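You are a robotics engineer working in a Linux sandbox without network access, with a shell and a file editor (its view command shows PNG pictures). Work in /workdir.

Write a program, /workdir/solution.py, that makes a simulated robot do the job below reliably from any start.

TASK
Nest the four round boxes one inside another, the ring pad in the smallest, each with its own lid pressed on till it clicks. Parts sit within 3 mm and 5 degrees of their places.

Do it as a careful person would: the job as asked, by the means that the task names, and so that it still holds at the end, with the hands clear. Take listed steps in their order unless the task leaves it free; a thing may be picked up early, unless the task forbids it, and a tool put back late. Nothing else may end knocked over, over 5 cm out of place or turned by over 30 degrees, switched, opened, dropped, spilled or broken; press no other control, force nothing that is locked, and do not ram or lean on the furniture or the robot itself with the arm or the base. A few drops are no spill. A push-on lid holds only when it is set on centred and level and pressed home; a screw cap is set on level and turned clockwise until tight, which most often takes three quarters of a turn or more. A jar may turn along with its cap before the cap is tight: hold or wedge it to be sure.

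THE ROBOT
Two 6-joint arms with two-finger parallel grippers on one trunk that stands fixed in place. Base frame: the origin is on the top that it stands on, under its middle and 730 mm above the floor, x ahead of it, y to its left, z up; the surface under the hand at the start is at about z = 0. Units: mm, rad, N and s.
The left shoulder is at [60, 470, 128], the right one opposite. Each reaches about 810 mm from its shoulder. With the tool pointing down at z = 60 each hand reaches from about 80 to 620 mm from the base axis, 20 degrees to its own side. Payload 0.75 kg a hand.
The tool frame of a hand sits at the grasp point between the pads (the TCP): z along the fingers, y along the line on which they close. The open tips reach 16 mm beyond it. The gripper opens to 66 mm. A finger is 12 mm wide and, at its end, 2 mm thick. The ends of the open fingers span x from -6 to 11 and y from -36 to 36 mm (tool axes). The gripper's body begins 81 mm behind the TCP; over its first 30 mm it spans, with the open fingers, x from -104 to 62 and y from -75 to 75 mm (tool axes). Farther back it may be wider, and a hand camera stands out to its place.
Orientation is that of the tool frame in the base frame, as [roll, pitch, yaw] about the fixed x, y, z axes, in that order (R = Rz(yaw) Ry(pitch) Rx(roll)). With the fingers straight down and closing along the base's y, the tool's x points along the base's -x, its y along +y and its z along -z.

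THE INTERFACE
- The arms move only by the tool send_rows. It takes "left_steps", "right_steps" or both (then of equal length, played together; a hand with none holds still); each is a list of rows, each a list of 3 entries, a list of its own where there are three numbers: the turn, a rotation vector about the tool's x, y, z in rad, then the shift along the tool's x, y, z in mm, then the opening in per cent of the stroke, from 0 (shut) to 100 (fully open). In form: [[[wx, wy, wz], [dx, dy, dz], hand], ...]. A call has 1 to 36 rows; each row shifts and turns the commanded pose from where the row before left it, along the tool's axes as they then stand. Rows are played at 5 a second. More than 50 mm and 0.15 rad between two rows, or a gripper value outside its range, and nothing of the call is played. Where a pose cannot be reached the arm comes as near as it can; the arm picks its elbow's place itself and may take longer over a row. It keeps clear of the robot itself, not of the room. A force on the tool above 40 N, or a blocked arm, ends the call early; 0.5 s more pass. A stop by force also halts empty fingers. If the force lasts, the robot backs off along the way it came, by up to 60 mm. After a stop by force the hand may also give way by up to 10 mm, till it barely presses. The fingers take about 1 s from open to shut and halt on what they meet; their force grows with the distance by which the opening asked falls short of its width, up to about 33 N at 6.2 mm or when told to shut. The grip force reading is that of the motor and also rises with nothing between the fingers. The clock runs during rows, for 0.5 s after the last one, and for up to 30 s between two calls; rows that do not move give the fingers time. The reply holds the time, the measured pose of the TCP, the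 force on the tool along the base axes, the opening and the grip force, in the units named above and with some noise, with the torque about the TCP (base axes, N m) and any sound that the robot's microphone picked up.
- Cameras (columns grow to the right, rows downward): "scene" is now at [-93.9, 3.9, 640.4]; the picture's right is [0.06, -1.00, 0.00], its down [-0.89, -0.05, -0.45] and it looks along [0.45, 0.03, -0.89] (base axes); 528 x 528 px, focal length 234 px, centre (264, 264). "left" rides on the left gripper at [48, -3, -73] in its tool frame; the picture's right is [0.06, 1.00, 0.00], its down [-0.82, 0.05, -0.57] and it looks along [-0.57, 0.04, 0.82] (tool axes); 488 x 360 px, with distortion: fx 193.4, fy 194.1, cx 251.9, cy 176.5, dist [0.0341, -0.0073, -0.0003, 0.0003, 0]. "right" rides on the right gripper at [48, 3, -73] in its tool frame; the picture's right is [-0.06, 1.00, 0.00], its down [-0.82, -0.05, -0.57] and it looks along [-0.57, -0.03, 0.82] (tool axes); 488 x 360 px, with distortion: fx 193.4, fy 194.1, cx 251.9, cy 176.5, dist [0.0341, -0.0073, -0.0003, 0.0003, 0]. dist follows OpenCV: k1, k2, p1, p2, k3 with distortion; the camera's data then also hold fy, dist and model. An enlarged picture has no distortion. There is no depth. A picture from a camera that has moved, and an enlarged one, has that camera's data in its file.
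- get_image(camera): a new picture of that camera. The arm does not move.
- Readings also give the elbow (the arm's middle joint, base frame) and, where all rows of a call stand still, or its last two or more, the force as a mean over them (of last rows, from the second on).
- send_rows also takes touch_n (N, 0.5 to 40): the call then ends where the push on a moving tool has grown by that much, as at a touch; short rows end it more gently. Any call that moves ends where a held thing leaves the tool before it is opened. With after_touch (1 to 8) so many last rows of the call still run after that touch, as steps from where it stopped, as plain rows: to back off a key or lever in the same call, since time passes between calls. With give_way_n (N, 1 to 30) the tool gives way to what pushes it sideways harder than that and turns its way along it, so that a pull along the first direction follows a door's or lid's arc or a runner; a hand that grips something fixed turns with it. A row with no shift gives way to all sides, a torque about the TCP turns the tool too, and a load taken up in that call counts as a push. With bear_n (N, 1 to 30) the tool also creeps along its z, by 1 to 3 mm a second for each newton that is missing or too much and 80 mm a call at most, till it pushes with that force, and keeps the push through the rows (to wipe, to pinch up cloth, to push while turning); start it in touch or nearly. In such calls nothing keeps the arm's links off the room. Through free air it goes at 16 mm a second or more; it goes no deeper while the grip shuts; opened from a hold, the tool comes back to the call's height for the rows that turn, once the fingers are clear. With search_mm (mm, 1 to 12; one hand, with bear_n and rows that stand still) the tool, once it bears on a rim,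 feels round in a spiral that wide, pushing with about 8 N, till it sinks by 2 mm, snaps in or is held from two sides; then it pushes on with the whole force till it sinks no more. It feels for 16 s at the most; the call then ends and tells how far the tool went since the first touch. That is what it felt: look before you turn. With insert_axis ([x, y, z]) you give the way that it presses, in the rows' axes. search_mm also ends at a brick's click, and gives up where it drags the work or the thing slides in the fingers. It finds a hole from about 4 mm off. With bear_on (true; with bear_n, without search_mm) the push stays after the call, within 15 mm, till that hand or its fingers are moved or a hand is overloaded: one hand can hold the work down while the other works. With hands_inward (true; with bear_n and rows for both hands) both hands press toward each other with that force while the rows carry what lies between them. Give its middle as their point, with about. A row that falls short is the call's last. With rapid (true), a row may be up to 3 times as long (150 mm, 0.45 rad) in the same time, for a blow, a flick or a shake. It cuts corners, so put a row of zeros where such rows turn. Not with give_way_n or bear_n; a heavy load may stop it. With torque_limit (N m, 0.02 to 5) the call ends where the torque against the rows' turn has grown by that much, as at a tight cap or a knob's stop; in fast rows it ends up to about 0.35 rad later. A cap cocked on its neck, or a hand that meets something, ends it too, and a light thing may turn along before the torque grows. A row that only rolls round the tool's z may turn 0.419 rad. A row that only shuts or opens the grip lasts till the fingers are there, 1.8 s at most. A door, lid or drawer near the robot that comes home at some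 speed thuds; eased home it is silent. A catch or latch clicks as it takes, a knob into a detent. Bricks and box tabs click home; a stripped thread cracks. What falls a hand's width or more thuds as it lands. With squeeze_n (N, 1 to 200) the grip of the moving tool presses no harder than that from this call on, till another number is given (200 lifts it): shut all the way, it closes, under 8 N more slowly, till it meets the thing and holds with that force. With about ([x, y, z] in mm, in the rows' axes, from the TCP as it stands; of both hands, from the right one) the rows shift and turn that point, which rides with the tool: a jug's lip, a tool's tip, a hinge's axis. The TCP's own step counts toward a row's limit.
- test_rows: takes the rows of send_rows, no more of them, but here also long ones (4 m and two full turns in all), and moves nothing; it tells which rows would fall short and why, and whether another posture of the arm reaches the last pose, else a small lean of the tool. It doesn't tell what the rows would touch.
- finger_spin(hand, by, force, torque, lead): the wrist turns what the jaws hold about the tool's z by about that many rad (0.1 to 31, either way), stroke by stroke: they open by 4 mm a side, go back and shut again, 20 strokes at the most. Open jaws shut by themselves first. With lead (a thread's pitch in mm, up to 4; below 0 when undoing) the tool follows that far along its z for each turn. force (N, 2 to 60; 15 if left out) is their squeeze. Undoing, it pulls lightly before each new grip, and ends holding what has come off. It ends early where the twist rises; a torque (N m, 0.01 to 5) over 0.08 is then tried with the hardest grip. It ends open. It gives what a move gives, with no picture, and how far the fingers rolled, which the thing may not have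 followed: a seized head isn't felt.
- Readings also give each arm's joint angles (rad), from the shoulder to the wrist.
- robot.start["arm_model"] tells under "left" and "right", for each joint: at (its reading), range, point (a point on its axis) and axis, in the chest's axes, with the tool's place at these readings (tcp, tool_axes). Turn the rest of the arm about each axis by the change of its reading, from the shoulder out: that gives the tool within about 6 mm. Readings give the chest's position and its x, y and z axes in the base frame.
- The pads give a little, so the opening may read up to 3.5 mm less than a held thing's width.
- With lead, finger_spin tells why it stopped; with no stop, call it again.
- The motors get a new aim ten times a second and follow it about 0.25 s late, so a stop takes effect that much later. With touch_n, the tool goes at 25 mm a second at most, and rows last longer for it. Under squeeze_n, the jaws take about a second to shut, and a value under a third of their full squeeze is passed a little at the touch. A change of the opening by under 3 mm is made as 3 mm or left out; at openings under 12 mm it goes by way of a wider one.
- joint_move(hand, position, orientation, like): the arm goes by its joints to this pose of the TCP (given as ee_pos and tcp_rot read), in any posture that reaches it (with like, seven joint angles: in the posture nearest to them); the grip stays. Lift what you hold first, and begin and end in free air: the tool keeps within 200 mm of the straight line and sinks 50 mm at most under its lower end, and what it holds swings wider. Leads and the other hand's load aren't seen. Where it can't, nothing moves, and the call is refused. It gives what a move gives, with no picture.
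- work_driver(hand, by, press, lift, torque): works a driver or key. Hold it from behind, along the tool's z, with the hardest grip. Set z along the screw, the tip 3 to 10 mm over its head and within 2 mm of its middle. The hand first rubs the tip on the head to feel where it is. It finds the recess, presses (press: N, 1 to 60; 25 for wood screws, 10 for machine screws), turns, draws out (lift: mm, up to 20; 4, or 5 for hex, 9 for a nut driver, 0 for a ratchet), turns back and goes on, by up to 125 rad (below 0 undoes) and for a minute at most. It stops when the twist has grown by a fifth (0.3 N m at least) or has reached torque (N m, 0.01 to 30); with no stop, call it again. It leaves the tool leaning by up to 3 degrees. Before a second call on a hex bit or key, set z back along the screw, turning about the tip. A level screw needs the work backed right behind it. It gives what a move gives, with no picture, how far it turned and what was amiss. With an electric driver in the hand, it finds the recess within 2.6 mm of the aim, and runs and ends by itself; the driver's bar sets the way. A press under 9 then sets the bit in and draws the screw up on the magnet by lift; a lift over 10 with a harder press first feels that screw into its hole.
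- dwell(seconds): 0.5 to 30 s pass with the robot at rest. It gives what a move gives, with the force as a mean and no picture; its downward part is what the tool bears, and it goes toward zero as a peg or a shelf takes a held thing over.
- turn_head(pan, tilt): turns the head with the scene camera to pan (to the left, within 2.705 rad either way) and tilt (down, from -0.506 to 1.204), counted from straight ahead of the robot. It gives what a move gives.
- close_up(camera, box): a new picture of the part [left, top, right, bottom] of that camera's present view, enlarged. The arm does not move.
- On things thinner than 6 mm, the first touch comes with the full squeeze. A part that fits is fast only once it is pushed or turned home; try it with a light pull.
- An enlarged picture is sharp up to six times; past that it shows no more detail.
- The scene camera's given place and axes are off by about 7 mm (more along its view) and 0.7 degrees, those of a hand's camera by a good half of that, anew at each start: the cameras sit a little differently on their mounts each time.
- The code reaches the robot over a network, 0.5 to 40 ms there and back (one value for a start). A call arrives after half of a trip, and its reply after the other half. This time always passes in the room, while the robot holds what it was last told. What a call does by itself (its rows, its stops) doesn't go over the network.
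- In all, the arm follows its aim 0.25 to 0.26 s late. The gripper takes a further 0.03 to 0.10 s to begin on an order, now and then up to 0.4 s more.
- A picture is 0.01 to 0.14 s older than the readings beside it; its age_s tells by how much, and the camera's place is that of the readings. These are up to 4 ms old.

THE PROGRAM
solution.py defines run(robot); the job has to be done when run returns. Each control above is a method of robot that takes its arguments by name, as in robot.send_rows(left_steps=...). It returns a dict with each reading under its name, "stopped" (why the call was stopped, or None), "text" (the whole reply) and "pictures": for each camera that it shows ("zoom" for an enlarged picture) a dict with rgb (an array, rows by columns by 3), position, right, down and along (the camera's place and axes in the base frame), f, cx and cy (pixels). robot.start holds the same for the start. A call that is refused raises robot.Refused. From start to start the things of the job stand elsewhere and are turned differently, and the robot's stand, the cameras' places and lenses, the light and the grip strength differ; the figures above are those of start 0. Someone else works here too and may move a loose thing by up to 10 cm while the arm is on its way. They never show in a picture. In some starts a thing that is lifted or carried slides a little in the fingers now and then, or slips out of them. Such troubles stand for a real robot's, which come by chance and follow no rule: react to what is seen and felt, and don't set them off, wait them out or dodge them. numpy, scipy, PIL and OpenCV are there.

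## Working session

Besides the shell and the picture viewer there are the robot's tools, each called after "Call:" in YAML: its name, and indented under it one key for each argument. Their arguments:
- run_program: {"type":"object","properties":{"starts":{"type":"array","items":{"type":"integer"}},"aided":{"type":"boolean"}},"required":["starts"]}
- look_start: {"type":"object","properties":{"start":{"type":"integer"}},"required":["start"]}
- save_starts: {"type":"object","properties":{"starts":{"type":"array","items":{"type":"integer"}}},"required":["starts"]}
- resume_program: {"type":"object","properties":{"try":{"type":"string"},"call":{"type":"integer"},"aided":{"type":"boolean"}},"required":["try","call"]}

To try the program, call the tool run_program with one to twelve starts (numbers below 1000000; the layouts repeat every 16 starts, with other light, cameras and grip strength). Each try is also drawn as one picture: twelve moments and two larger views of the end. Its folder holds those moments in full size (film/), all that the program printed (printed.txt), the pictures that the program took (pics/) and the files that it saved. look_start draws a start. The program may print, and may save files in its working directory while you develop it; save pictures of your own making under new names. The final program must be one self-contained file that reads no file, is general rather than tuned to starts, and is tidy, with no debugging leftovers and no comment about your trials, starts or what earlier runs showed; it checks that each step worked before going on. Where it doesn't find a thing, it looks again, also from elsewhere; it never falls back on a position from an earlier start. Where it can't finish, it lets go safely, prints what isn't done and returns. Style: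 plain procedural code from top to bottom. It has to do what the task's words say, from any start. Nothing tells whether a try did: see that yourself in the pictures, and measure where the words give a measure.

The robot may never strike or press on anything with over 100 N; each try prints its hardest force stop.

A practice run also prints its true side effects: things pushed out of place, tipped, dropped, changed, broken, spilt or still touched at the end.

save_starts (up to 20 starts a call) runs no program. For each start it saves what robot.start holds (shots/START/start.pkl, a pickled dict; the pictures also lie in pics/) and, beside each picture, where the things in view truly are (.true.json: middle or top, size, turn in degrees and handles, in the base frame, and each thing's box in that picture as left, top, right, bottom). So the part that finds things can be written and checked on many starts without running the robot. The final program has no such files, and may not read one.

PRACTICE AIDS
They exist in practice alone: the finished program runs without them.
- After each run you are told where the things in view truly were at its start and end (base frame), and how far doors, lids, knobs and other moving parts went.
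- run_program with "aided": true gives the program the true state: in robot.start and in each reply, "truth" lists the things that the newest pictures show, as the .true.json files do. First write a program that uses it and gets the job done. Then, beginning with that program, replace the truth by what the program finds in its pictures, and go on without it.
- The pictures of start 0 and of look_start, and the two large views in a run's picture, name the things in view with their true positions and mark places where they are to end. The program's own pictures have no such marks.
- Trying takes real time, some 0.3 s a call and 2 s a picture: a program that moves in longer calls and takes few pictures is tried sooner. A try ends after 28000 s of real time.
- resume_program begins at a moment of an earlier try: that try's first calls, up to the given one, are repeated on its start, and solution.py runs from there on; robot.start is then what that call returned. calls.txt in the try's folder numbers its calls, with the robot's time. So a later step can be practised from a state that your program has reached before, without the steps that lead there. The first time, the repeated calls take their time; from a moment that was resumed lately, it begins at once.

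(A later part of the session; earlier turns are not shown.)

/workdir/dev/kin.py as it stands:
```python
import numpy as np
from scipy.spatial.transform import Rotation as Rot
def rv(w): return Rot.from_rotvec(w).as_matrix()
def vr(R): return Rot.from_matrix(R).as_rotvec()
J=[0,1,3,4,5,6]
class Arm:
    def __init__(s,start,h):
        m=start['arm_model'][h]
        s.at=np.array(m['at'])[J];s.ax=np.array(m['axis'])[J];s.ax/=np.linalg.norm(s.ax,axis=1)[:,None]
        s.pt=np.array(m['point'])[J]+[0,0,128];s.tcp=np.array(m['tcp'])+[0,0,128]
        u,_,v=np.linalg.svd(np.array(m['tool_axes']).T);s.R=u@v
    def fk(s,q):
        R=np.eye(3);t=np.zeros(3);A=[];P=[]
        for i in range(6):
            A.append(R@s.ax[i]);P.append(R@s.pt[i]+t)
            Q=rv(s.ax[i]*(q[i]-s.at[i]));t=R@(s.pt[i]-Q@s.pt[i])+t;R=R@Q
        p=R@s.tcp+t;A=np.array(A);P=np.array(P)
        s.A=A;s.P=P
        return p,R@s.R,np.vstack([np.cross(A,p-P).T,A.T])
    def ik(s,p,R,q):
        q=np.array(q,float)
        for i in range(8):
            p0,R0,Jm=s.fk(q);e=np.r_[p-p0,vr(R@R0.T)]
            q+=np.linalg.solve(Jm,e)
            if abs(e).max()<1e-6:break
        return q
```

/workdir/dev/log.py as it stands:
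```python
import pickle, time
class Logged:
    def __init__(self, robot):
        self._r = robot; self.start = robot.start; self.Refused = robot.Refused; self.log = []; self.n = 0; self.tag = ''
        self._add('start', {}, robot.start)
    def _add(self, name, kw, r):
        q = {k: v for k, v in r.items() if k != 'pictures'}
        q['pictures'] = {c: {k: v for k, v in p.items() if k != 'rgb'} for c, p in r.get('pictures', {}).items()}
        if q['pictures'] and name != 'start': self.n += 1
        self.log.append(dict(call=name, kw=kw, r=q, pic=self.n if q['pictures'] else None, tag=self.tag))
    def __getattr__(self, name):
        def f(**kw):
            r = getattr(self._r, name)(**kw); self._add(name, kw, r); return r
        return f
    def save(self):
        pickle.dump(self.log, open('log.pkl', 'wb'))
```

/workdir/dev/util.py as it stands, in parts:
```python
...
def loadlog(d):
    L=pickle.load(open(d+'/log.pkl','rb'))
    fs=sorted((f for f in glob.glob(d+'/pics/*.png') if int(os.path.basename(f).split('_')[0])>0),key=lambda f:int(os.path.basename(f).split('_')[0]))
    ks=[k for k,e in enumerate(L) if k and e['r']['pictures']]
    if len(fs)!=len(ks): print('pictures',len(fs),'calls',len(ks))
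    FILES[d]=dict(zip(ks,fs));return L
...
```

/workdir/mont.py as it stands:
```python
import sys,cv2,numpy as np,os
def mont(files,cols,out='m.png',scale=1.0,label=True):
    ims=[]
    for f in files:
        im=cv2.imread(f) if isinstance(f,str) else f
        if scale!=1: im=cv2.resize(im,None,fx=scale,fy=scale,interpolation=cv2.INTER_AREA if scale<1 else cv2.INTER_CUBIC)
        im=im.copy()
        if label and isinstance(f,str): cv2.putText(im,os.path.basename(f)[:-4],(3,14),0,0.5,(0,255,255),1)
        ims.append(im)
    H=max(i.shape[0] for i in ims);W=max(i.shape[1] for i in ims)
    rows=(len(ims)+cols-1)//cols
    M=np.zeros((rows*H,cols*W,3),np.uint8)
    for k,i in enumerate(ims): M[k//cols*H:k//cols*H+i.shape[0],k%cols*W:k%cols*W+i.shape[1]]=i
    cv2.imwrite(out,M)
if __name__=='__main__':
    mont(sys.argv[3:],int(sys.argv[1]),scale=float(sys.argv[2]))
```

View /workdir/m.png

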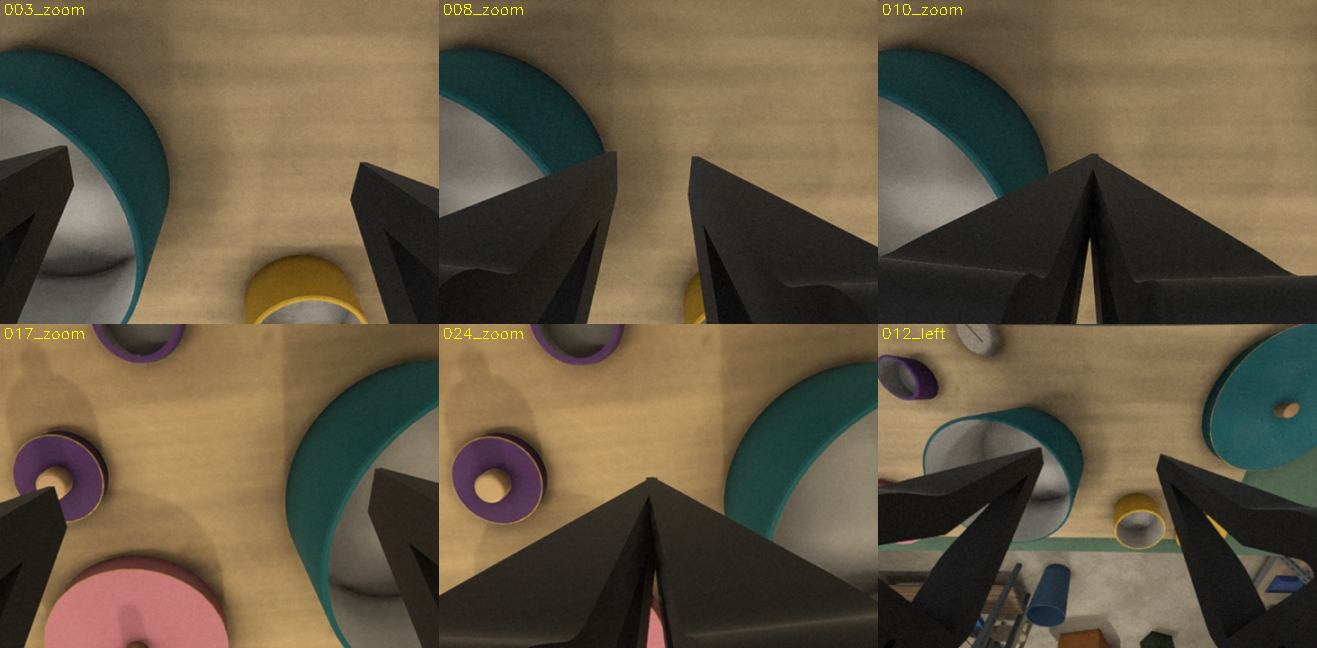

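```bash
cd /workdir/dev; cat > t8.py <<'E'
from util import *
from kin import *
np.set_printoptions(precision=1,suppress=True,linewidth=200)
for d in ('../runs/008_start5','../runs/008_start14'):
    L=loadlog(d);st=L[0]['r'];h='right';A=Arm(st,h)
    print(d,st[h+'_ee_pos'],st[h+'_tcp_rot'],st['left_ee_pos'],st['left_tcp_rot'])
    cp=np.array(st[h+'_ee_pos'])+[0,0,2];cR=Rot.from_euler('xyz',st[h+'_tcp_rot']).as_matrix()
    out={}
    for e in L[1:]:
        if e['call']!='send_rows' or h+'_steps' not in e['kw']: continue
        for w,t,g in e['kw'][h+'_steps']:
            cp=cp+cR@t;cR=cR@rv(w)
        r=e['r'];q=A.ik(np.array(r[h+'_ee_pos']),Rot.from_euler('xyz',r[h+'_tcp_rot']).as_matrix(),np.array(r[h+'_joint angles'])[J])
        c=A.ik(cp,cR,q);Jm=A.fk(q)[2]
        tau=Jm.T@np.r_[np.array(r[h+'_ft_force'])/1000,r[h+'_moment']]
        if e['tag'].startswith('j'): out.setdefault(int(e['tag'][1]),[]).append((c,q,tau))
    for j,v in out.items():
        c,q,tau=[np.array([x[i][j] for x in v]) for i in range(3)]
        k=np.polyfit(c-q,tau,1)
        print('joint',j,'K',k[0].round(1),'zero at',(-k[1]/k[0]*1000).round(1),'res mrad',(np.std(tau-np.polyval(k,c-q))/abs(k[0])*1000).round(2))
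        print('  c  ',(c-c[4])*1000);print('  q  ',(q-c[4])*1000);print('  lag',(c-q+k[1]/k[0])*1000)
E
python3 t8.py; tail -5 ../runs/008_start5/calls.txt; python3 - <<'E'
import pickle
L=pickle.load(open('/workdir/runs/008_start5/log.pkl','rb'))
print(L[40]['r']['text'])
print(L[0]['r']['arm_model']['right'])
E
```

```text
../runs/008_start5 [336.6, -112.1, 247.2] [-3.133, -0.007, -3.138] [337.8, 247.2, 271.3] [3.134, -0.007, 3.14]
joint 0 K -78.2 zero at -3.5 res mrad 3.52
  c   [-14.   -9.8  -5.6  -2.8   0.    2.8   5.6   8.4  11.2  14.    9.8   5.6   2.8   0.   -2.8  -5.6  -8.4 -11.2 -14.    0. ]
  q   [-7.  -9.2 -5.3 -2.1 -1.6  3.3  3.4  9.3 11.6 13.6 13.7 11.8  9.9  5.3  2.9  0.7 -3.1 -4.1 -9.8  0.8]
  lag [-3.5  2.9  3.2  2.8  5.1  3.   5.7  2.6  3.   3.9 -0.4 -2.7 -3.6 -1.8 -2.2 -2.8 -1.8 -3.7 -0.7  2.7]
joint 1 K -39.0 zero at 10.9 res mrad 20.99
  c   [-45.  -31.5 -18.   -9.    0.    9.   18.   27.   36.   45.   31.5  18.    9.   -0.   -9.  -18.  -27.  -36.  -45.    0. ]
  q   [-18.8 -20.6 -20.1 -19.8 -10.6  -0.8  11.1  16.9  31.5  35.4  35.6  33.9  34.5  26.6  22.2  10.2  -5.7  -6.5 -18.1 -10.9]
  lag [-37.1 -21.8  -8.8  -0.1  -0.3  -1.   -4.   -0.8  -6.4  -1.3 -15.  -26.8 -36.4 -37.5 -42.1 -39.1 -32.2 -40.4 -37.8   0. ]
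joint 2 K -352.5 zero at 1.7 res mrad 7.11
  c   [-28.  -19.6 -11.2  -5.6   0.    5.6  11.2  16.8  22.4  28.   19.6  11.2   5.6  -0.   -5.6 -11.2 -16.8 -22.4 -28.   -0. ]
  q   [-10.4 -17.5 -16.4  -9.5  -3.7   4.2   8.3  10.5  18.1  25.8  22.1  10.6   9.9   4.9   2.9  -7.3  -6.5  -6.5 -13.8  -6.1]
  lag [-19.3  -3.9   3.5   2.2   2.   -0.3   1.2   4.6   2.5   0.5  -4.2  -1.2  -6.   -6.7 -10.2  -5.6 -12.1 -17.6 -15.9   4.4]
joint 3 K -24.3 zero at 5.1 res mrad 4.08
  c   [-16.  -11.2  -6.4  -3.2   0.    3.2   6.4   9.6  12.8  16.   11.2   6.4   3.2   0.   -3.2  -6.4  -9.6 -12.8 -16.   -0. ]
  q   [-17.4 -19.2 -11.6 -11.6  -6.3  -6.3  -0.2  -0.2   5.2   5.2   5.2   5.3   5.3  -4.2  -4.2  -4.2 -14.  -14.  -14.2  -7. ]
  lag [-3.6  2.9  0.1  3.3  1.2  4.4  1.5  4.7  2.6  5.8  1.  -4.  -7.2 -0.9 -4.1 -7.3 -0.7 -3.9 -6.9  1.9]
joint 4 K -127.7 zero at 7.1 res mrad 7.73
  c   [-16.  -11.2  -6.4  -3.2   0.    3.2   6.4   9.6  12.8  16.   11.2   6.4   3.2   0.   -3.2  -6.4  -9.6 -12.8 -16.   -0. ]
  q   [-18.4 -21.1 -16.8 -14.7 -14.   -4.6  -4.6  -0.    1.2   7.1   7.    8.2   8.5  -0.6  -1.5  -1.4  -6.3  -6.1 -18.6 -15.1]
  lag [ -4.8   2.7   3.3   4.3   6.9   0.6   3.8   2.5   4.5   1.7  -2.9  -9.  -12.4  -6.5  -8.8 -12.2 -10.5 -13.8  -4.5   8. ]
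joint 5 K 0.6 zero at -13.0 res mrad 60.2
  c   [  -16.    -11.2    -6.4    -3.2     0.      3.2     6.4     9.6    12.8    16.     11.2     6.4     3.2     0.     -3.2    -6.4    -9.6   -12.8   -16.      0.   -399.9 -3318.7 -3318.7]
  q   [   -8.2    -8.1    -0.2     1.8     1.8     7.8     8.      8.     16.     16.     16.1    11.1    11.1    11.1     5.      1.9     0.2    -4.8    -4.8     2.3  -388.  -3189.1 -3190.7]
  lag [   5.2    9.9    6.8    8.    11.2    8.4   11.4   14.6    9.8   13.     8.     8.3    5.1    1.9    4.8    4.6    3.2    5.     1.8   10.7    1.  -116.6 -115.1]
../runs/008_start14 [320.0, -151.6, 248.5] [-3.133, -0.007, -3.14] [312.9, 166.9, 248.6] [3.133, -0.007, 3.142]
joint 0 K -97.7 zero at -2.3 res mrad 2.38
  c   [-14.   -9.8  -5.6  -2.8   0.    2.8   5.6   8.4  11.2  14.    9.8   5.6   2.8   0.   -2.8  -5.6  -8.4 -11.2 -14.   -0. ]
  q   [ -6.3  -6.5  -5.9  -2.4  -1.    3.7   4.1   8.1  10.9  15.7  15.7  11.3   8.6   6.8   2.6   0.   -3.8  -9.3 -10.5  -2.6]
  lag [-5.4 -1.   2.6  1.9  3.3  1.4  3.8  2.6  2.6  0.6 -3.6 -3.4 -3.5 -4.5 -3.1 -3.3 -2.3  0.4 -1.2  4.9]
joint 1 K -56.6 zero at -2.4 res mrad 11.7
  c   [-45.  -31.5 -18.   -9.    0.    9.   18.   27.   36.   45.   31.5  18.    9.   -0.   -9.  -18.  -27.  -36.  -45.   -0. ]
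  q   [-15.6 -18.2 -18.3 -16.5  -5.4   0.2   8.6  17.2  24.3  31.6  33.1  32.1  32.6  32.2  21.1  11.9   3.7  -3.7 -14.7 -13.6]
  lag [-26.9 -10.9   2.8  10.    7.8  11.2  11.8  12.2  14.1  15.8   0.8 -11.7 -21.2 -29.8 -27.7 -27.4 -28.3 -29.8 -27.8  16. ]
joint 2 K -433.3 zero at -0.2 res mrad 5.69
  c   [-28.  -19.6 -11.2  -5.6   0.    5.6  11.2  16.8  22.4  28.   19.6  11.2   5.6  -0.   -5.6 -11.2 -16.8 -22.4 -28.    0. ]
  q   [-10.6  -9.3  -8.1  -7.1  -3.7   3.5   8.2  12.1  22.1  22.7  20.6  17.    9.4   3.3   1.7  -1.6  -7.2 -11.6 -17.2   0.4]
  lag [-17.2 -10.2  -2.9   1.6   3.8   2.2   3.2   4.9   0.5   5.5  -0.8  -5.6  -3.6  -3.2  -7.1  -9.5  -9.5 -10.6 -10.6  -0.3]
joint 3 K -28.6 zero at 4.9 res mrad 3.99
  c   [-16.  -11.2  -6.4  -3.2   0.    3.2   6.4   9.6  12.8  16.   11.2   6.4   3.2   0.   -3.2  -6.4  -9.6 -12.8 -16.    0. ]
  q   [-16.8 -16.6 -12.6 -11.3  -7.3  -4.3  -2.3   1.    7.2  10.1  10.1   8.   -2.3  -2.   -2.   -2.  -14.3 -14.3 -14.3 -13.2]
  lag [-4.   0.5  1.3  3.2  2.4  2.6  3.8  3.7  0.7  1.1 -3.7 -6.5  0.6 -2.9 -6.1 -9.3 -0.2 -3.4 -6.6  8.3]
joint 4 K -144.0 zero at 8.9 res mrad 3.01
  c   [-16.  -11.2  -6.4  -3.2   0.    3.2   6.4   9.6  12.8  16.   11.2   6.4   3.2   0.   -3.2  -6.4  -9.6 -12.8 -16.    0. ]
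  q   [-20.5 -14.4 -14.8 -15.1 -10.7  -8.2  -3.9  -4.7  -0.7   4.    3.9   4.    0.2   0.4  -2.4  -6.3 -11.8 -11.4 -16.4  -9.7]
  lag [ -4.4  -5.7  -0.5   3.    1.8   2.5   1.5   5.4   4.7   3.1  -1.6  -6.4  -5.9  -9.3  -9.7  -9.   -6.7 -10.3  -8.5   0.9]
joint 5 K 0.1 zero at -47.2 res mrad 383.2
  c   [  -16.    -11.2    -6.4    -3.2     0.      3.2     6.4     9.6    12.8    16.     11.2     6.4     3.2     0.     -3.2    -6.4    -9.6   -12.8   -16.      0.   -400.  -3325.4 -3325.4]
  q   [   -9.4   -11.2   -10.4    -7.4    -7.4    -1.4     6.8     6.5    13.4    13.4    13.5     9.5    10.7     9.6     7.6     5.6     1.5    -0.5    -3.8     2.   -394.9 -3195.4 -3195.8]
  lag [ 40.6  47.2  51.1  51.4  54.6  51.8  46.8  50.2  46.6  49.8  44.9  44.   39.7  37.6  36.4  35.2  36.1  34.9  35.   45.2  42.2 -82.9 -82.4]
150 119.5 s send_rows
151 119.5 s close_up
152 123.8 s send_rows
153 123.8 s close_up
154 123.8 s close_up
time: 36.4
left_ee_pos: [329.2, 477.5, 196.3]
left_tcp_rot: [-3.13, -0.005, -3.138]
left_ft_force: [-0.2, 0.2, -1.3]
left_moment: [-0.05, 0.06, 0.05]
left_finger_gap: 65.6
left_grasp_force: 0.0
left_joint angles: [-0.037, -0.286, 0.0, 1.977, 0.012, 1.456, -0.037]
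left_elbow: [32.9, 469.0, 433.1]
right_ee_pos: [250.6, -61.1, 150.9]
right_tcp_rot: [-3.136, 0.007, -2.145]
right_ft_force: [-1.4, -3.3, 2.3]
right_moment: [-0.44, 0.22, 0.06]
right_finger_gap: 65.9
right_grasp_force: 0.0
right_joint angles: [1.136, 0.326, 0.0, 1.384, -0.005, 1.424, 0.14]
right_elbow: [124.0, -330.9, 393.0]
right joints allow a turn about the tool's z of: [2.793, -3.142]
chest position: [-0.2, 0.0, 128.1]
chest axes: [[1.0, 0.0, 0.0], [0.0, 1.0, 0.0], [0.0, 0.0, 1.0]]
head pan, tilt: [0.038, 1.002]
{'at': [0.91316, 0.35727, 0.0, 1.01665, 0.0007, 1.77989, 0.90967], 'range': [[-3.05433, 3.05433], [-1.81514, 1.22173], [0.0, 0.0], [0.03491, 3.10669], [-3.05433, 3.05433], [-1.8326, 2.19911], [-3.05433, 3.05433]], 'point': [[60.0, -470.0, -48.0], [60.0, -470.0, 0.0], [60.0, -470.0, 0.0], [158.2, -342.8, 260.3], [278.1, -187.6, 299.4], [338.0, -109.9, 319.0], [337.2, -110.9, 214.2]], 'axis': [[0.0, 0.0, 1.0], [-0.7915, 0.6112, 0.0], [0.0, 0.0, 0.0], [-0.7915, 0.6112, 0.0], [0.5994, 0.7762, 0.1956], [-0.7916, 0.6111, 0.0008], [-0.008, -0.0092, -0.9999]], 'slides': [False, False, False, False, False, False, False], 'tcp': [336.5, -111.8, 119.2], 'tool_axes': [[-1.0, -0.0029, 0.0073], [-0.003, 1.0, -0.0092], [-0.0073, -0.0092, -0.9999]]}
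```

```bash
cd /workdir/dev; python3 t5.py; cat > e4.py <<'E'
def zoom(robot,P,half=44):
    p=robot.start['pictures']['scene'];d=np.array(P)-p['position']
    c=[p['cx']+p['f']*d@p['right']/(d@p['along']),p['cy']+p['f']*d@p['down']/(d@p['along'])]
    return robot.close_up(camera='scene',box=[int(c[0]-half),int(c[1]-half),int(c[0]+half),int(c[1]+half)])
Z=[[0,0,0],[0,0,0]]
def run(robot):
    robot=Logged(robot)
    try:
        for h,sg in (('left',1),('right',-1)):
            r=robot.joint_move(hand=h,position=[330,sg*490,200],orientation=[np.pi,0,np.pi]);print(r['text'])
            robot.close_up(camera=h,box=[150,70,350,218])
        robot.send_rows(left_steps=[Z+[35]]*2,right_steps=[Z+[35]]*2)
        for h in ('left','right'): robot.close_up(camera=h,box=[150,70,350,218])
        zoom(robot,[280,220,20],92);zoom(robot,[280,-220,20],92)
    finally: robot.save()
E
(echo "import numpy as np"; cat log.py e4.py) > ../solution.py
```

```text
../runs/006_start5 left [ 47.95  -2.11 -72.61] [0.23 0.13 0.16] [0.55 0.65 0.57]
q+mount rms [0.38 0.38 0.54 0.89 1.59 0.38] max [1.3  1.01 2.47 2.95 6.47 1.32]
    dq [ 26.03  -8.45   9.85 -39.82 -47.87 -30.12] mount [ 2.69  0.18 -0.57] [-1.09  0.27  0.74] sag [-0. -0.  0.  0.] base [-0.  0.  0.] [ 0. -0. -0.]
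+sag rms [0.36 0.38 0.37 1.29 1.89 0.38] max [1.21 0.97 1.6  5.32 8.73 1.35]
    dq [ 26.17 -20.54  -9.33 -40.   -46.23 -30.05] mount [2.49 0.16 0.31] [-0.97  0.86  0.74] sag [ -9.06 -24.62   7.12  -3.62] base [-0.  0.  0.] [ 0. -0. -0.]
+base rms [0.14 0.15 0.21 0.44 1.17 0.43] max [0.34 0.4  0.67 1.46 5.88 1.  ]
    dq [ 14.88   5.67  -2.67 -43.37 -59.59 -39.94] mount [1.55 1.73 0.63] [-1.36 -0.25  0.8 ] sag [  5.62 -10.17  10.01   1.84] base [-9.41  1.39  7.34] [ 6.18  7.89 -0.6 ]
../runs/006_start5 right [ 48.24   3.54 -71.82] [0.29 0.21 0.14] [0.65 0.6  0.6 ]
q+mount rms [0.2  0.25 0.44 0.71 1.26 0.47] max [0.58 0.68 1.68 2.12 3.96 1.27]
    dq [  4.95   1.54   1.15  -3.22 -14.12   5.75] mount [-4.46  3.46  6.47] [-1.95  2.46 -0.32] sag [-0. -0.  0. -0.] base [-0. -0.  0.] [-0. -0.  0.]
+sag rms [0.2  0.23 0.37 0.77 1.37 0.49] max [0.52 0.72 1.6  3.24 5.43 1.28]
    dq [  4.97  -9.09  12.19  -3.35 -11.59   5.77] mount [-4.58  3.49  7.52] [-2.    2.93 -0.32] sag [ -8.08  17.51   1.91 -10.34] base [-0. -0.  0.] [-0. -0.  0.]
+base rms [0.18 0.18 0.21 0.54 1.11 0.56] max [0.37 0.54 0.52 1.92 4.11 1.88]
    dq [  3.56  10.69   8.3    3.2  -24.16   4.39] mount [-5.15  3.53  8.79] [-2.86  2.99 -0.37] sag [ 1.97  8.   -2.59 -9.24] base [-0.13 -3.12  6.71] [-4.71 -5.82  0.14]
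../runs/006_start14 left [ 47.13  -3.56 -72.46] [0.23 0.22 0.11] [0.68 0.67 0.52]
q+mount rms [0.24 0.18 0.35 0.75 1.08 0.66] max [0.84 0.53 1.41 3.31 5.13 2.43]
    dq [-1.88  0.9   0.39  0.4   3.57 -8.67] mount [-5.24 -1.89  6.06] [2.63 1.56 0.49] sag [-0. -0.  0.  0.] base [-0.  0.  0.] [ 0. -0.  0.]
+sag rms [0.23 0.18 0.33 0.86 1.14 0.67] max [0.79 0.54 1.25 3.95 5.57 2.43]
    dq [ -1.86   0.51 -19.1    0.39   2.86  -8.65] mount [-5.28 -1.89  5.92] [2.61 1.68 0.49] sag [ -0.13 -27.17   6.37   0.14] base [-0.  0.  0.] [ 0. -0.  0.]
+base rms [0.14 0.14 0.17 0.53 0.83 0.54] max [0.35 0.33 0.46 1.41 3.79 1.3 ]
    dq [ -0.54  23.66 -12.81   5.89  -7.25  -7.6 ] mount [-6.16 -2.37  5.7 ] [2.95 1.81 0.53] sag [ 10.74 -15.38   9.7    6.13] base [0.38 4.75 4.9 ] [ 4.54 -4.17  0.02]
../runs/006_start14 right [ 46.79   2.46 -71.56] [0.2  0.25 0.12] [0.69 0.61 0.55]
q+mount rms [0.35 0.46 0.67 1.42 1.17 0.61] max [1.43 1.47 2.75 5.59 3.54 1.64]
    dq [  5.82 -15.07   5.78  12.77 -33.87  44.04] mount [-0.03  3.2   9.98] [ 0.75 -6.93  0.74] sag [-0. -0. -0. -0.] base [-0. -0. -0.] [-0. -0.  0.]
+sag rms [0.34 0.44 0.4  2.07 1.52 0.62] max [ 1.17  1.29  1.54 10.36  5.63  1.64]
    dq [  5.82 -31.88 -25.41  12.57 -30.77  44.1 ] mount [-0.33  3.28 11.59] [ 0.77 -5.97  0.73] sag [-12.15 -39.21 -14.5  -18.5 ] base [-0. -0. -0.] [0. 0. 0.]
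+base rms [0.19 0.2  0.19 0.77 0.8  0.51] max [0.43 0.49 0.48 3.48 2.58 2.08]
    dq [ -3.51  -4.14 -10.04   7.2  -38.83  34.64] mount [-1.76  2.    8.61] [ 1.6  -7.52  0.64] sag [ 3.97 -0.73  4.44 -1.47] base [-10.27  -2.73   3.72] [-9.63 12.66 -0.14]
```

Call:
run_program:
  starts: [16,17,18,19,20,21,22,23]
  aided: true

```text
start 16: the program ran to its end; ended at 5 s after 9 calls; force stops 0; side effects: none; picture: runs/009_start16/film.png
truly, at the start (base frame, mm): pink round box middle [151.0, -274.0, 45.0], turned 16.0 degrees; yellow round box middle [401.0, 136.0, 34.0], turned -106.0 degrees; purple round box middle [118.0, -97.0, 22.0], turned 144.0 degrees; ring pad middle [100.0, -25.0, 20.0], turned -48.0 degrees; teal round lid middle [177.0, 292.0, 28.0], turned -169.0 degrees; pink round lid middle [354.0, -170.0, 26.0], turned 98.0 degrees; yellow round lid middle [348.0, 330.0, 25.0], turned 98.0 degrees; purple round lid middle [402.0, 10.0, 23.0], turned -98.0 degrees; teal round box middle [245.0, 5.0, 57.0], turned -90.0 degrees; round box board middle [245.0, 5.0, 5.0], turned 90.0 degrees
truly, at the end (base frame, mm): pink round box middle [151.0, -274.0, 45.0], turned 16.0 degrees; yellow round box middle [401.0, 136.0, 34.0], turned -106.0 degrees; purple round box middle [118.0, -97.0, 22.0], turned 144.0 degrees; ring pad middle [100.0, -25.0, 20.0], turned -48.0 degrees; teal round lid middle [177.0, 292.0, 28.0], turned -169.0 degrees; pink round lid middle [354.0, -170.0, 26.0], turned 98.0 degrees; yellow round lid middle [348.0, 330.0, 25.0], turned 98.0 degrees; purple round lid middle [402.0, 10.0, 23.0], turned -98.0 degrees
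time: 1.6
left_ee_pos: [331.0, 488.7, 193.1]
left_tcp_rot: [-3.138, -0.029, -3.14]
left_ft_force: [13.5, 1.2, 5.1]
left_moment: [-0.14, 0.38, 0.05]
left_finger_gap: 66.0
left_grasp_force: 0.1
left_joint angles: [-0.07, -0.258, 0.0, 1.965, 0.002, 1.466, -0.07]
left_elbow: [40.9, 468.9, 433.0]
right_ee_pos: [348.3, -68.1, 246.2]
right_tcp_rot: [-3.127, -0.007, 3.141]
right_ft_force: [-3.1, -4.3, -3.6]
right_moment: [0.13, 0.02, 0.02]
right_finger_gap: 66.0
right_grasp_force: 0.0
right_joint angles: [0.949, 0.583, 0.0, 0.648, -0.002, 1.929, 0.948]
right_elbow: [184.9, -295.0, 346.0]
chest position: [0.0, 0.1, 128.1]
chest axes: [[1.0, 0.0, 0.0], [0.0, 1.0, 0.0], [0.0, 0.0, 1.0]]
head pan, tilt: [0.021, 1.035]
time: 3.8
left_ee_pos: [330.5, 489.2, 192.6]
left_tcp_rot: [-3.138, -0.031, -3.138]
left_ft_force: [13.1, 1.1, 3.8]
left_moment: [-0.08, 0.37, 0.08]
left_finger_gap: 66.0
left_grasp_force: 0.0
left_joint angles: [-0.072, -0.26, 0.0, 1.967, 0.002, 1.466, -0.07]
left_elbow: [40.9, 468.9, 433.0]
right_ee_pos: [332.0, -489.7, 194.6]
right_tcp_rot: [3.14, -0.028, -3.14]
right_ft_force: [13.7, 1.1, 5.9]
right_moment: [-0.05, 0.4, 0.0]
right_finger_gap: 66.0
right_grasp_force: 0.0
right_joint angles: [-0.072, -0.26, 0.0, 1.962, -0.002, 1.468, -0.075]
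right_elbow: [41.0, -468.9, 433.0]
chest position: [0.0, 0.1, 128.1]
chest axes: [[1.0, 0.0, 0.0], [0.0, 1.0, 0.0], [0.0, 0.0, 1.0]]
head pan, tilt: [0.021, 1.035]

start 17: the program ran to its end; ended at 5 s after 9 calls; force stops 0; side effects: none; picture: runs/009_start17/film.png
truly, at the start (base frame, mm): pink round box middle [147.0, -266.0, 45.0], turned -121.0 degrees; yellow round box middle [440.0, 147.0, 34.0], turned 15.0 degrees; purple round box middle [143.0, -8.0, 22.0], turned -97.0 degrees; ring pad middle [169.0, 77.0, 20.0], turned 113.0 degrees; teal round lid middle [223.0, 299.0, 28.0], turned 69.0 degrees; pink round lid middle [393.0, -229.0, 26.0], turned 81.0 degrees; yellow round lid middle [412.0, 284.0, 25.0], turned 29.0 degrees; purple round lid middle [446.0, -8.0, 23.0], turned 94.0 degrees; teal round box middle [295.0, 5.0, 57.0], turned -90.0 degrees; round box board middle [295.0, 5.0, 5.0], turned 90.0 degrees
truly, at the end (base frame, mm): pink round box middle [147.0, -266.0, 45.0], turned -121.0 degrees; yellow round box middle [440.0, 147.0, 34.0], turned 15.0 degrees; purple round box middle [143.0, -8.0, 22.0], turned -97.0 degrees; ring pad middle [169.0, 77.0, 20.0], turned 113.0 degrees; teal round lid middle [223.0, 299.0, 28.0], turned 69.0 degrees; pink round lid middle [393.0, -229.0, 26.0], turned 81.0 degrees; yellow round lid middle [412.0, 284.0, 25.0], turned 29.0 degrees; purple round lid middle [446.0, -8.0, 23.0], turned 94.0 degrees
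time: 1.4
left_ee_pos: [331.7, 488.5, 194.2]
left_tcp_rot: [3.14, -0.026, 3.136]
left_ft_force: [12.9, -0.4, 5.6]
left_moment: [-0.06, 0.34, 0.0]
left_finger_gap: 66.0
left_grasp_force: 0.1
left_joint angles: [-0.066, -0.262, 0.0, 1.963, -0.003, 1.464, -0.07]
left_elbow: [40.0, 469.3, 433.0]
right_ee_pos: [347.6, -69.6, 246.1]
right_tcp_rot: [-3.128, -0.009, -3.14]
right_ft_force: [-3.4, -2.9, -1.9]
right_moment: [0.15, 0.06, -0.02]
right_finger_gap: 66.0
right_grasp_force: 0.0
right_joint angles: [0.948, 0.572, 0.0, 0.665, 0.0, 1.922, 0.946]
right_elbow: [184.0, -297.0, 347.9]
chest position: [0.1, 0.1, 128.1]
chest axes: [[1.0, 0.0001, 0.0], [-0.0001, 1.0, 0.0], [0.0, 0.0, 1.0]]
head pan, tilt: [0.003, 1.152]
time: 3.6
left_ee_pos: [330.6, 489.6, 193.5]
left_tcp_rot: [3.14, -0.026, 3.138]
left_ft_force: [12.6, -0.4, 3.6]
left_moment: [-0.01, 0.27, 0.02]
left_finger_gap: 66.0
left_grasp_force: 0.0
left_joint angles: [-0.072, -0.264, 0.0, 1.969, -0.003, 1.464, -0.075]
left_elbow: [38.8, 469.0, 433.1]
right_ee_pos: [332.2, -489.3, 193.9]
right_tcp_rot: [3.14, -0.026, -3.14]
right_ft_force: [13.5, -0.4, 6.1]
right_moment: [0.0, 0.31, -0.04]
right_finger_gap: 66.0
right_grasp_force: 0.1
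right_joint angles: [-0.072, -0.258, 0.0, 1.962, 0.0, 1.466, -0.073]
right_elbow: [41.0, -469.0, 433.0]
chest position: [0.1, 0.1, 128.1]
chest axes: [[1.0, -0.0001, 0.0], [0.0001, 1.0, 0.0], [0.0, 0.0, 1.0]]
head pan, tilt: [0.003, 1.152]

start 18: the program ran to its end; ended at 5 s after 9 calls; force stops 0; side effects: none; picture: runs/009_start18/film.png
truly, at the start (base frame, mm): pink round box middle [249.0, -391.0, 43.0], turned 157.0 degrees; yellow round box middle [486.0, 102.0, 34.0], turned 10.0 degrees; purple round box middle [204.0, -128.0, 22.0], turned 159.0 degrees; ring pad middle [237.0, 45.0, 20.0], turned 89.0 degrees; teal round lid middle [289.0, 256.0, 28.0], turned -71.0 degrees; pink round lid middle [484.0, -298.0, 26.0], turned -35.0 degrees; yellow round lid middle [480.0, 264.0, 23.0], turned -47.0 degrees; purple round lid middle [306.0, -182.0, 23.0], turned -19.0 degrees; teal round box middle [345.0, -45.0, 57.0], turned -90.0 degrees; round box board middle [345.0, -45.0, 5.0], turned 90.0 degrees
truly, at the end (base frame, mm): pink round box middle [249.0, -391.0, 43.0], turned 157.0 degrees; yellow round box middle [486.0, 102.0, 34.0], turned 10.0 degrees; purple round box middle [204.0, -128.0, 22.0], turned 159.0 degrees; ring pad middle [237.0, 45.0, 20.0], turned 89.0 degrees; teal round lid middle [289.0, 256.0, 28.0], turned -71.0 degrees; pink round lid middle [484.0, -298.0, 26.0], turned -35.0 degrees; yellow round lid middle [480.0, 264.0, 23.0], turned -47.0 degrees; purple round lid middle [306.0, -182.0, 23.0], turned -19.0 degrees
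time: 1.9
left_ee_pos: [332.5, 488.7, 194.1]
left_tcp_rot: [-3.14, -0.024, -3.14]
left_ft_force: [13.0, 0.6, 5.5]
left_moment: [-0.09, 0.39, 0.03]
left_finger_gap: 66.1
left_grasp_force: 0.1
left_joint angles: [-0.068, -0.258, 0.0, 1.962, 0.0, 1.464, -0.068]
left_elbow: [40.9, 469.1, 432.9]
right_ee_pos: [320.7, -151.9, 270.0]
right_tcp_rot: [-3.137, -0.006, -3.142]
right_ft_force: [-0.4, -2.0, -1.3]
right_moment: [0.14, -0.2, 0.0]
right_finger_gap: 66.1
right_grasp_force: 0.2
right_joint angles: [0.883, 0.204, 0.0, 1.164, 0.002, 1.782, 0.883]
right_elbow: [136.0, -378.1, 410.1]
chest position: [-0.1, 0.0, 128.1]
chest axes: [[1.0, 0.0001, 0.0], [-0.0001, 1.0, 0.0], [0.0, 0.0, 1.0]]
head pan, tilt: [-0.131, 1.066]
time: 3.6
left_ee_pos: [331.5, 489.4, 193.6]
left_tcp_rot: [-3.14, -0.024, -3.14]
left_ft_force: [13.9, 0.7, 4.8]
left_moment: [-0.13, 0.38, 0.06]
left_finger_gap: 66.1
left_grasp_force: 0.0
left_joint angles: [-0.072, -0.262, 0.0, 1.967, 0.0, 1.463, -0.07]
left_elbow: [40.0, 469.0, 433.1]
right_ee_pos: [331.7, -488.4, 193.9]
right_tcp_rot: [3.14, -0.028, -3.14]
right_ft_force: [12.0, 0.0, 4.1]
right_moment: [0.14, 0.37, -0.06]
right_finger_gap: 66.1
right_grasp_force: 0.0
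right_joint angles: [-0.066, -0.26, 0.0, 1.963, 0.0, 1.466, -0.068]
right_elbow: [40.0, -469.0, 433.0]
chest position: [-0.1, 0.0, 128.1]
chest axes: [[1.0, -0.0001, 0.0], [0.0001, 1.0, 0.0], [0.0, 0.0, 1.0]]
head pan, tilt: [-0.131, 1.066]

start 19: the program ran to its end; ended at 6 s after 9 calls; force stops 0; side effects: none; picture: runs/009_start19/film.png
truly, at the start (base frame, mm): pink round box middle [136.0, -297.0, 45.0], turned 104.0 degrees; yellow round box middle [459.0, 117.0, 33.0], turned 103.0 degrees; purple round box middle [196.0, -159.0, 22.0], turned -119.0 degrees; ring pad middle [183.0, 91.0, 20.0], turned 167.0 degrees; teal round lid middle [233.0, 240.0, 28.0], turned -90.0 degrees; pink round lid middle [400.0, -288.0, 26.0], turned 35.0 degrees; yellow round lid middle [429.0, 346.0, 21.0], turned 129.0 degrees; purple round lid middle [432.0, 8.0, 23.0], turned 28.0 degrees; teal round box middle [295.0, 5.0, 57.0], turned -90.0 degrees; round box board middle [295.0, 5.0, 5.0], turned 90.0 degrees
truly, at the end (base frame, mm): pink round box middle [136.0, -297.0, 45.0], turned 104.0 degrees; yellow round box middle [459.0, 117.0, 33.0], turned 103.0 degrees; purple round box middle [196.0, -159.0, 22.0], turned -119.0 degrees; ring pad middle [183.0, 91.0, 20.0], turned 167.0 degrees; teal round lid middle [233.0, 240.0, 28.0], turned -90.0 degrees; pink round lid middle [400.0, -288.0, 26.0], turned 35.0 degrees; yellow round lid middle [429.0, 346.0, 21.0], turned 129.0 degrees; purple round lid middle [432.0, 8.0, 23.0], turned 28.0 degrees
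time: 1.8
left_ee_pos: [331.9, 488.5, 193.4]
left_tcp_rot: [-3.138, -0.03, 3.14]
left_ft_force: [15.1, 0.0, 4.5]
left_moment: [-0.11, 0.37, 0.07]
left_finger_gap: 65.9
left_grasp_force: 0.2
left_joint angles: [-0.068, -0.257, 0.0, 1.963, 0.002, 1.466, -0.07]
left_elbow: [41.0, 469.0, 432.9]
right_ee_pos: [347.4, -73.6, 247.0]
right_tcp_rot: [-3.13, -0.005, -3.142]
right_ft_force: [-3.8, -5.1, -4.6]
right_moment: [0.19, -0.01, 0.03]
right_finger_gap: 65.9
right_grasp_force: 0.0
right_joint angles: [0.944, 0.548, 0.0, 0.707, -0.002, 1.901, 0.942]
right_elbow: [180.8, -301.9, 353.1]
chest position: [0.2, 0.1, 128.0]
chest axes: [[1.0, 0.0001, 0.0], [-0.0001, 1.0, 0.0], [0.0, 0.0, 1.0]]
head pan, tilt: [-0.063, 1.04]
time: 3.9
left_ee_pos: [331.6, 489.2, 193.3]
left_tcp_rot: [-3.138, -0.03, 3.142]
left_ft_force: [12.8, 1.0, 3.8]
left_moment: [-0.07, 0.34, 0.04]
left_finger_gap: 65.9
left_grasp_force: 0.1
left_joint angles: [-0.072, -0.258, 0.0, 1.965, 0.002, 1.466, -0.073]
left_elbow: [41.0, 469.0, 432.9]
right_ee_pos: [331.9, -488.6, 193.5]
right_tcp_rot: [3.14, -0.033, -3.14]
right_ft_force: [13.2, 0.0, 5.3]
right_moment: [0.09, 0.39, -0.02]
right_finger_gap: 65.9
right_grasp_force: 0.0
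right_joint angles: [-0.068, -0.255, 0.0, 1.962, 0.0, 1.47, -0.072]
right_elbow: [42.0, -469.0, 433.2]
chest position: [0.2, 0.1, 128.0]
chest axes: [[1.0, -0.0001, 0.0], [0.0001, 1.0, 0.0], [0.0, 0.0, 1.0]]
head pan, tilt: [-0.063, 1.04]

start 20: the program ran to its end; ended at 6 s after 9 calls; force stops 0; side effects: none; picture: runs/009_start20/film.png
truly, at the start (base frame, mm): pink round box middle [173.0, -255.0, 45.0], turned 161.0 degrees; yellow round box middle [449.0, 114.0, 34.0], turned 92.0 degrees; purple round box middle [151.0, -38.0, 22.0], turned 177.0 degrees; ring pad middle [149.0, 58.0, 20.0], turned 69.0 degrees; teal round lid middle [233.0, 240.0, 28.0], turned -90.0 degrees; pink round lid middle [387.0, -182.0, 26.0], turned 103.0 degrees; yellow round lid middle [393.0, 354.0, 22.0], turned 113.0 degrees; purple round lid middle [366.0, -337.0, 20.0], turned -168.0 degrees; teal round box middle [295.0, 5.0, 57.0], turned -90.0 degrees; round box board middle [295.0, 5.0, 5.0], turned 90.0 degrees
truly, at the end (base frame, mm): pink round box middle [173.0, -255.0, 45.0], turned 161.0 degrees; yellow round box middle [449.0, 114.0, 34.0], turned 92.0 degrees; purple round box middle [151.0, -38.0, 22.0], turned 177.0 degrees; ring pad middle [149.0, 58.0, 20.0], turned 69.0 degrees; teal round lid middle [233.0, 240.0, 28.0], turned -90.0 degrees; pink round lid middle [387.0, -182.0, 26.0], turned 103.0 degrees; yellow round lid middle [393.0, 354.0, 22.0], turned 113.0 degrees; purple round lid middle [366.0, -337.0, 20.0], turned -168.0 degrees
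time: 1.4
left_ee_pos: [331.8, 489.0, 193.7]
left_tcp_rot: [-3.142, -0.028, 3.138]
left_ft_force: [12.9, 0.0, 4.6]
left_moment: [-0.08, 0.33, 0.04]
left_finger_gap: 65.9
left_grasp_force: 0.1
left_joint angles: [-0.068, -0.258, 0.0, 1.963, -0.002, 1.466, -0.072]
left_elbow: [40.8, 468.9, 432.9]
right_ee_pos: [351.2, -50.7, 253.9]
right_tcp_rot: [-3.14, 0.005, -3.142]
right_ft_force: [-7.1, -11.9, -7.0]
right_moment: [0.31, -0.33, -0.01]
right_finger_gap: 65.9
right_grasp_force: 0.2
right_joint angles: [0.965, 0.763, 0.0, 0.284, -0.005, 2.093, 0.962]
right_elbow: [202.1, -264.1, 303.9]
chest position: [0.1, 0.1, 128.1]
chest axes: [[1.0, 0.0, 0.0], [0.0, 1.0, 0.0], [0.0, 0.0, 1.0]]
head pan, tilt: [-0.003, 1.045]
time: 4.0
left_ee_pos: [330.9, 489.3, 193.0]
left_tcp_rot: [-3.142, -0.028, 3.14]
left_ft_force: [11.1, 0.0, 3.2]
left_moment: [-0.05, 0.36, 0.02]
left_finger_gap: 65.9
left_grasp_force: 0.0
left_joint angles: [-0.07, -0.262, 0.0, 1.967, -0.002, 1.464, -0.073]
left_elbow: [40.1, 469.0, 433.1]
right_ee_pos: [331.5, -489.4, 193.5]
right_tcp_rot: [3.138, -0.03, 3.142]
right_ft_force: [13.3, 1.0, 4.5]
right_moment: [0.11, 0.42, -0.04]
right_finger_gap: 65.9
right_grasp_force: 0.0
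right_joint angles: [-0.072, -0.258, 0.0, 1.963, 0.002, 1.466, -0.073]
right_elbow: [41.1, -468.9, 433.1]
chest position: [0.1, 0.1, 128.1]
chest axes: [[1.0, 0.0, 0.0], [0.0, 1.0, 0.0], [0.0, 0.0, 1.0]]
head pan, tilt: [-0.003, 1.045]

start 21: the program ran to its end; ended at 5 s after 9 calls; force stops 0; side effects: none; picture: runs/009_start21/film.png
truly, at the start (base frame, mm): pink round box middle [170.0, -280.0, 45.0], turned -28.0 degrees; yellow round box middle [390.0, 170.0, 34.0], turned -90.0 degrees; purple round box middle [190.0, -120.0, 22.0], turned -90.0 degrees; ring pad middle [147.0, -23.0, 20.0], turned 41.0 degrees; teal round lid middle [219.0, 325.0, 28.0], turned 31.0 degrees; pink round lid middle [392.0, -256.0, 26.0], turned -48.0 degrees; yellow round lid middle [426.0, 288.0, 25.0], turned 28.0 degrees; purple round lid middle [405.0, -105.0, 23.0], turned -90.0 degrees; teal round box middle [295.0, 5.0, 57.0], turned -90.0 degrees; round box board middle [295.0, 5.0, 5.0], turned 90.0 degrees
truly, at the end (base frame, mm): pink round box middle [170.0, -280.0, 45.0], turned -28.0 degrees; yellow round box middle [390.0, 170.0, 34.0], turned -90.0 degrees; purple round box middle [190.0, -120.0, 22.0], turned -90.0 degrees; ring pad middle [147.0, -23.0, 20.0], turned 41.0 degrees; teal round lid middle [219.0, 325.0, 28.0], turned 31.0 degrees; pink round lid middle [392.0, -256.0, 26.0], turned -48.0 degrees; yellow round lid middle [426.0, 288.0, 25.0], turned 28.0 degrees; purple round lid middle [405.0, -105.0, 23.0], turned -90.0 degrees
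time: 1.8
left_ee_pos: [331.8, 488.8, 193.6]
left_tcp_rot: [-3.135, -0.028, -3.141]
left_ft_force: [12.2, -0.2, 4.2]
left_moment: [-0.1, 0.3, 0.06]
left_finger_gap: 65.9
left_grasp_force: 0.1
left_joint angles: [-0.072, -0.258, 0.0, 1.963, 0.003, 1.466, -0.073]
left_elbow: [40.9, 469.0, 432.9]
right_ee_pos: [345.4, -80.1, 246.5]
right_tcp_rot: [-3.129, -0.007, -3.142]
right_ft_force: [-1.3, -2.5, -1.2]
right_moment: [0.09, 0.0, 0.03]
right_finger_gap: 65.9
right_grasp_force: 0.0
right_joint angles: [0.939, 0.51, 0.0, 0.771, -0.002, 1.874, 0.937]
right_elbow: [176.9, -310.2, 361.1]
chest position: [-0.0, 0.0, 128.0]
chest axes: [[1.0, 0.0001, 0.0], [-0.0001, 1.0, 0.0], [0.0, 0.0, 1.0]]
head pan, tilt: [0.044, 1.105]
time: 3.8
left_ee_pos: [331.3, 489.3, 193.4]
left_tcp_rot: [-3.135, -0.028, -3.14]
left_ft_force: [11.2, -0.5, 2.9]
left_moment: [-0.06, 0.3, 0.04]
left_finger_gap: 65.9
left_grasp_force: 0.0
left_joint angles: [-0.073, -0.26, 0.0, 1.965, 0.003, 1.466, -0.073]
left_elbow: [40.9, 469.0, 432.9]
right_ee_pos: [331.4, -489.7, 194.5]
right_tcp_rot: [-3.141, -0.028, -3.136]
right_ft_force: [12.0, 1.0, 5.1]
right_moment: [-0.08, 0.49, -0.02]
right_finger_gap: 65.9
right_grasp_force: 0.0
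right_joint angles: [-0.072, -0.26, 0.0, 1.962, -0.002, 1.468, -0.077]
right_elbow: [39.9, -468.9, 432.9]
chest position: [-0.0, 0.0, 128.0]
chest axes: [[1.0, -0.0001, 0.0], [0.0001, 1.0, 0.0], [0.0, 0.0, 1.0]]
head pan, tilt: [0.044, 1.105]

start 22: the program ran to its end; ended at 6 s after 9 calls; force stops 0; side effects: none; picture: runs/009_start22/film.png
truly, at the start (base frame, mm): pink round box middle [184.0, -282.0, 45.0], turned 88.0 degrees; yellow round box middle [450.0, 141.0, 34.0], turned 77.0 degrees; purple round box middle [159.0, -158.0, 22.0], turned 40.0 degrees; ring pad middle [175.0, 23.0, 20.0], turned 5.0 degrees; teal round lid middle [223.0, 302.0, 28.0], turned -56.0 degrees; pink round lid middle [353.0, -273.0, 26.0], turned 5.0 degrees; yellow round lid middle [441.0, 296.0, 25.0], turned 149.0 degrees; purple round lid middle [435.0, -95.0, 23.0], turned 74.0 degrees; teal round box middle [295.0, 5.0, 57.0], turned -90.0 degrees; round box board middle [295.0, 5.0, 5.0], turned 90.0 degrees
truly, at the end (base frame, mm): pink round box middle [184.0, -282.0, 45.0], turned 88.0 degrees; yellow round box middle [450.0, 141.0, 34.0], turned 77.0 degrees; purple round box middle [159.0, -158.0, 22.0], turned 40.0 degrees; ring pad middle [175.0, 23.0, 20.0], turned 5.0 degrees; teal round lid middle [223.0, 302.0, 28.0], turned -56.0 degrees; pink round lid middle [353.0, -273.0, 26.0], turned 5.0 degrees; yellow round lid middle [441.0, 296.0, 25.0], turned 149.0 degrees; purple round lid middle [435.0, -95.0, 23.0], turned 74.0 degrees
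time: 1.8
left_ee_pos: [331.4, 488.3, 192.9]
left_tcp_rot: [-3.14, -0.031, -3.14]
left_ft_force: [14.2, 0.2, 3.7]
left_moment: [-0.1, 0.37, 0.02]
left_finger_gap: 66.0
left_grasp_force: 0.0
left_joint angles: [-0.068, -0.257, 0.0, 1.963, 0.0, 1.468, -0.066]
left_elbow: [41.0, 469.0, 433.0]
right_ee_pos: [347.0, -72.5, 246.5]
right_tcp_rot: [-3.129, -0.009, 3.142]
right_ft_force: [0.3, -1.3, -1.5]
right_moment: [0.06, 0.05, 0.0]
right_finger_gap: 66.0
right_grasp_force: 0.0
right_joint angles: [0.946, 0.555, 0.0, 0.696, 0.0, 1.906, 0.944]
right_elbow: [182.1, -301.1, 351.9]
chest position: [0.1, -0.0, 128.0]
chest axes: [[1.0, 0.0001, 0.0], [-0.0001, 1.0, 0.0], [0.0, 0.0, 1.0]]
head pan, tilt: [0.075, 1.035]
time: 4.0
left_ee_pos: [330.8, 489.0, 192.6]
left_tcp_rot: [-3.14, -0.031, -3.14]
left_ft_force: [12.6, -0.6, 2.7]
left_moment: [-0.08, 0.35, 0.07]
left_finger_gap: 66.0
left_grasp_force: 0.0
left_joint angles: [-0.07, -0.258, 0.0, 1.967, 0.0, 1.466, -0.068]
left_elbow: [41.0, 469.0, 433.0]
right_ee_pos: [331.6, -489.8, 193.5]
right_tcp_rot: [3.142, -0.025, -3.14]
right_ft_force: [13.6, 1.2, 4.2]
right_moment: [-0.02, 0.39, -0.01]
right_finger_gap: 66.0
right_grasp_force: 0.0
right_joint angles: [-0.07, -0.262, 0.0, 1.965, -0.002, 1.461, -0.073]
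right_elbow: [40.1, -469.1, 433.0]
chest position: [0.1, -0.0, 128.0]
chest axes: [[1.0, -0.0001, 0.0], [0.0001, 1.0, 0.0], [0.0, 0.0, 1.0]]
head pan, tilt: [0.075, 1.035]

start 23: the program ran to its end; ended at 6 s after 9 calls; force stops 0; side effects: none; picture: runs/009_start23/film.png
truly, at the start (base frame, mm): pink round box middle [246.0, -269.0, 45.0], turned -157.0 degrees; yellow round box middle [479.0, 212.0, 34.0], turned -131.0 degrees; purple round box middle [206.0, 89.0, 22.0], turned 124.0 degrees; ring pad middle [230.0, -9.0, 20.0], turned 103.0 degrees; teal round lid middle [280.0, 344.0, 28.0], turned -42.0 degrees; pink round lid middle [432.0, -281.0, 25.0], turned 139.0 degrees; yellow round lid middle [486.0, 356.0, 23.0], turned -148.0 degrees; purple round lid middle [480.0, 79.0, 23.0], turned 104.0 degrees; teal round box middle [345.0, 55.0, 57.0], turned -90.0 degrees; round box board middle [345.0, 55.0, 5.0], turned 90.0 degrees
truly, at the end (base frame, mm): pink round box middle [246.0, -269.0, 45.0], turned -157.0 degrees; yellow round box middle [479.0, 212.0, 34.0], turned -131.0 degrees; purple round box middle [206.0, 89.0, 22.0], turned 124.0 degrees; ring pad middle [230.0, -9.0, 20.0], turned 103.0 degrees; teal round lid middle [280.0, 344.0, 28.0], turned -42.0 degrees; pink round lid middle [432.0, -281.0, 25.0], turned 139.0 degrees; yellow round lid middle [486.0, 356.0, 23.0], turned -148.0 degrees; purple round lid middle [480.0, 79.0, 23.0], turned 104.0 degrees
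time: 1.6
left_ee_pos: [332.0, 489.4, 193.6]
left_tcp_rot: [-3.14, -0.028, 3.14]
left_ft_force: [14.7, -0.7, 5.1]
left_moment: [0.0, 0.35, 0.04]
left_finger_gap: 66.1
left_grasp_force: 0.1
left_joint angles: [-0.072, -0.257, 0.0, 1.962, 0.0, 1.466, -0.073]
left_elbow: [40.9, 469.0, 433.1]
right_ee_pos: [290.4, -16.4, 249.1]
right_tcp_rot: [-3.131, -0.002, -3.14]
right_ft_force: [-0.9, -1.3, -0.3]
right_moment: [-0.08, 0.17, 0.04]
right_finger_gap: 66.1
right_grasp_force: 0.0
right_joint angles: [1.101, 0.721, 0.0, 0.386, -0.002, 2.046, 1.098]
right_elbow: [170.0, -254.0, 314.0]
chest position: [0.0, 0.1, 127.9]
chest axes: [[1.0, 0.0, 0.0], [0.0, 1.0, 0.0], [0.0, 0.0, 1.0]]
head pan, tilt: [0.112, 0.946]
time: 4.1
left_ee_pos: [331.5, 489.9, 193.2]
left_tcp_rot: [-3.14, -0.028, -3.141]
left_ft_force: [12.4, -0.4, 4.0]
left_moment: [0.02, 0.31, 0.03]
left_finger_gap: 66.1
left_grasp_force: 0.1
left_joint angles: [-0.073, -0.258, 0.0, 1.965, 0.0, 1.464, -0.075]
left_elbow: [40.9, 469.0, 433.1]
right_ee_pos: [331.3, -489.6, 194.4]
right_tcp_rot: [3.141, -0.024, -3.138]
right_ft_force: [12.4, 0.5, 5.3]
right_moment: [-0.05, 0.37, -0.03]
right_finger_gap: 66.1
right_grasp_force: 0.0
right_joint angles: [-0.07, -0.264, 0.0, 1.963, -0.003, 1.466, -0.073]
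right_elbow: [40.1, -469.1, 433.0]
chest position: [0.0, 0.1, 127.9]
chest axes: [[1.0, 0.0, 0.0], [0.0, 1.0, 0.0], [0.0, 0.0, 1.0]]
head pan, tilt: [0.112, 0.946]
```

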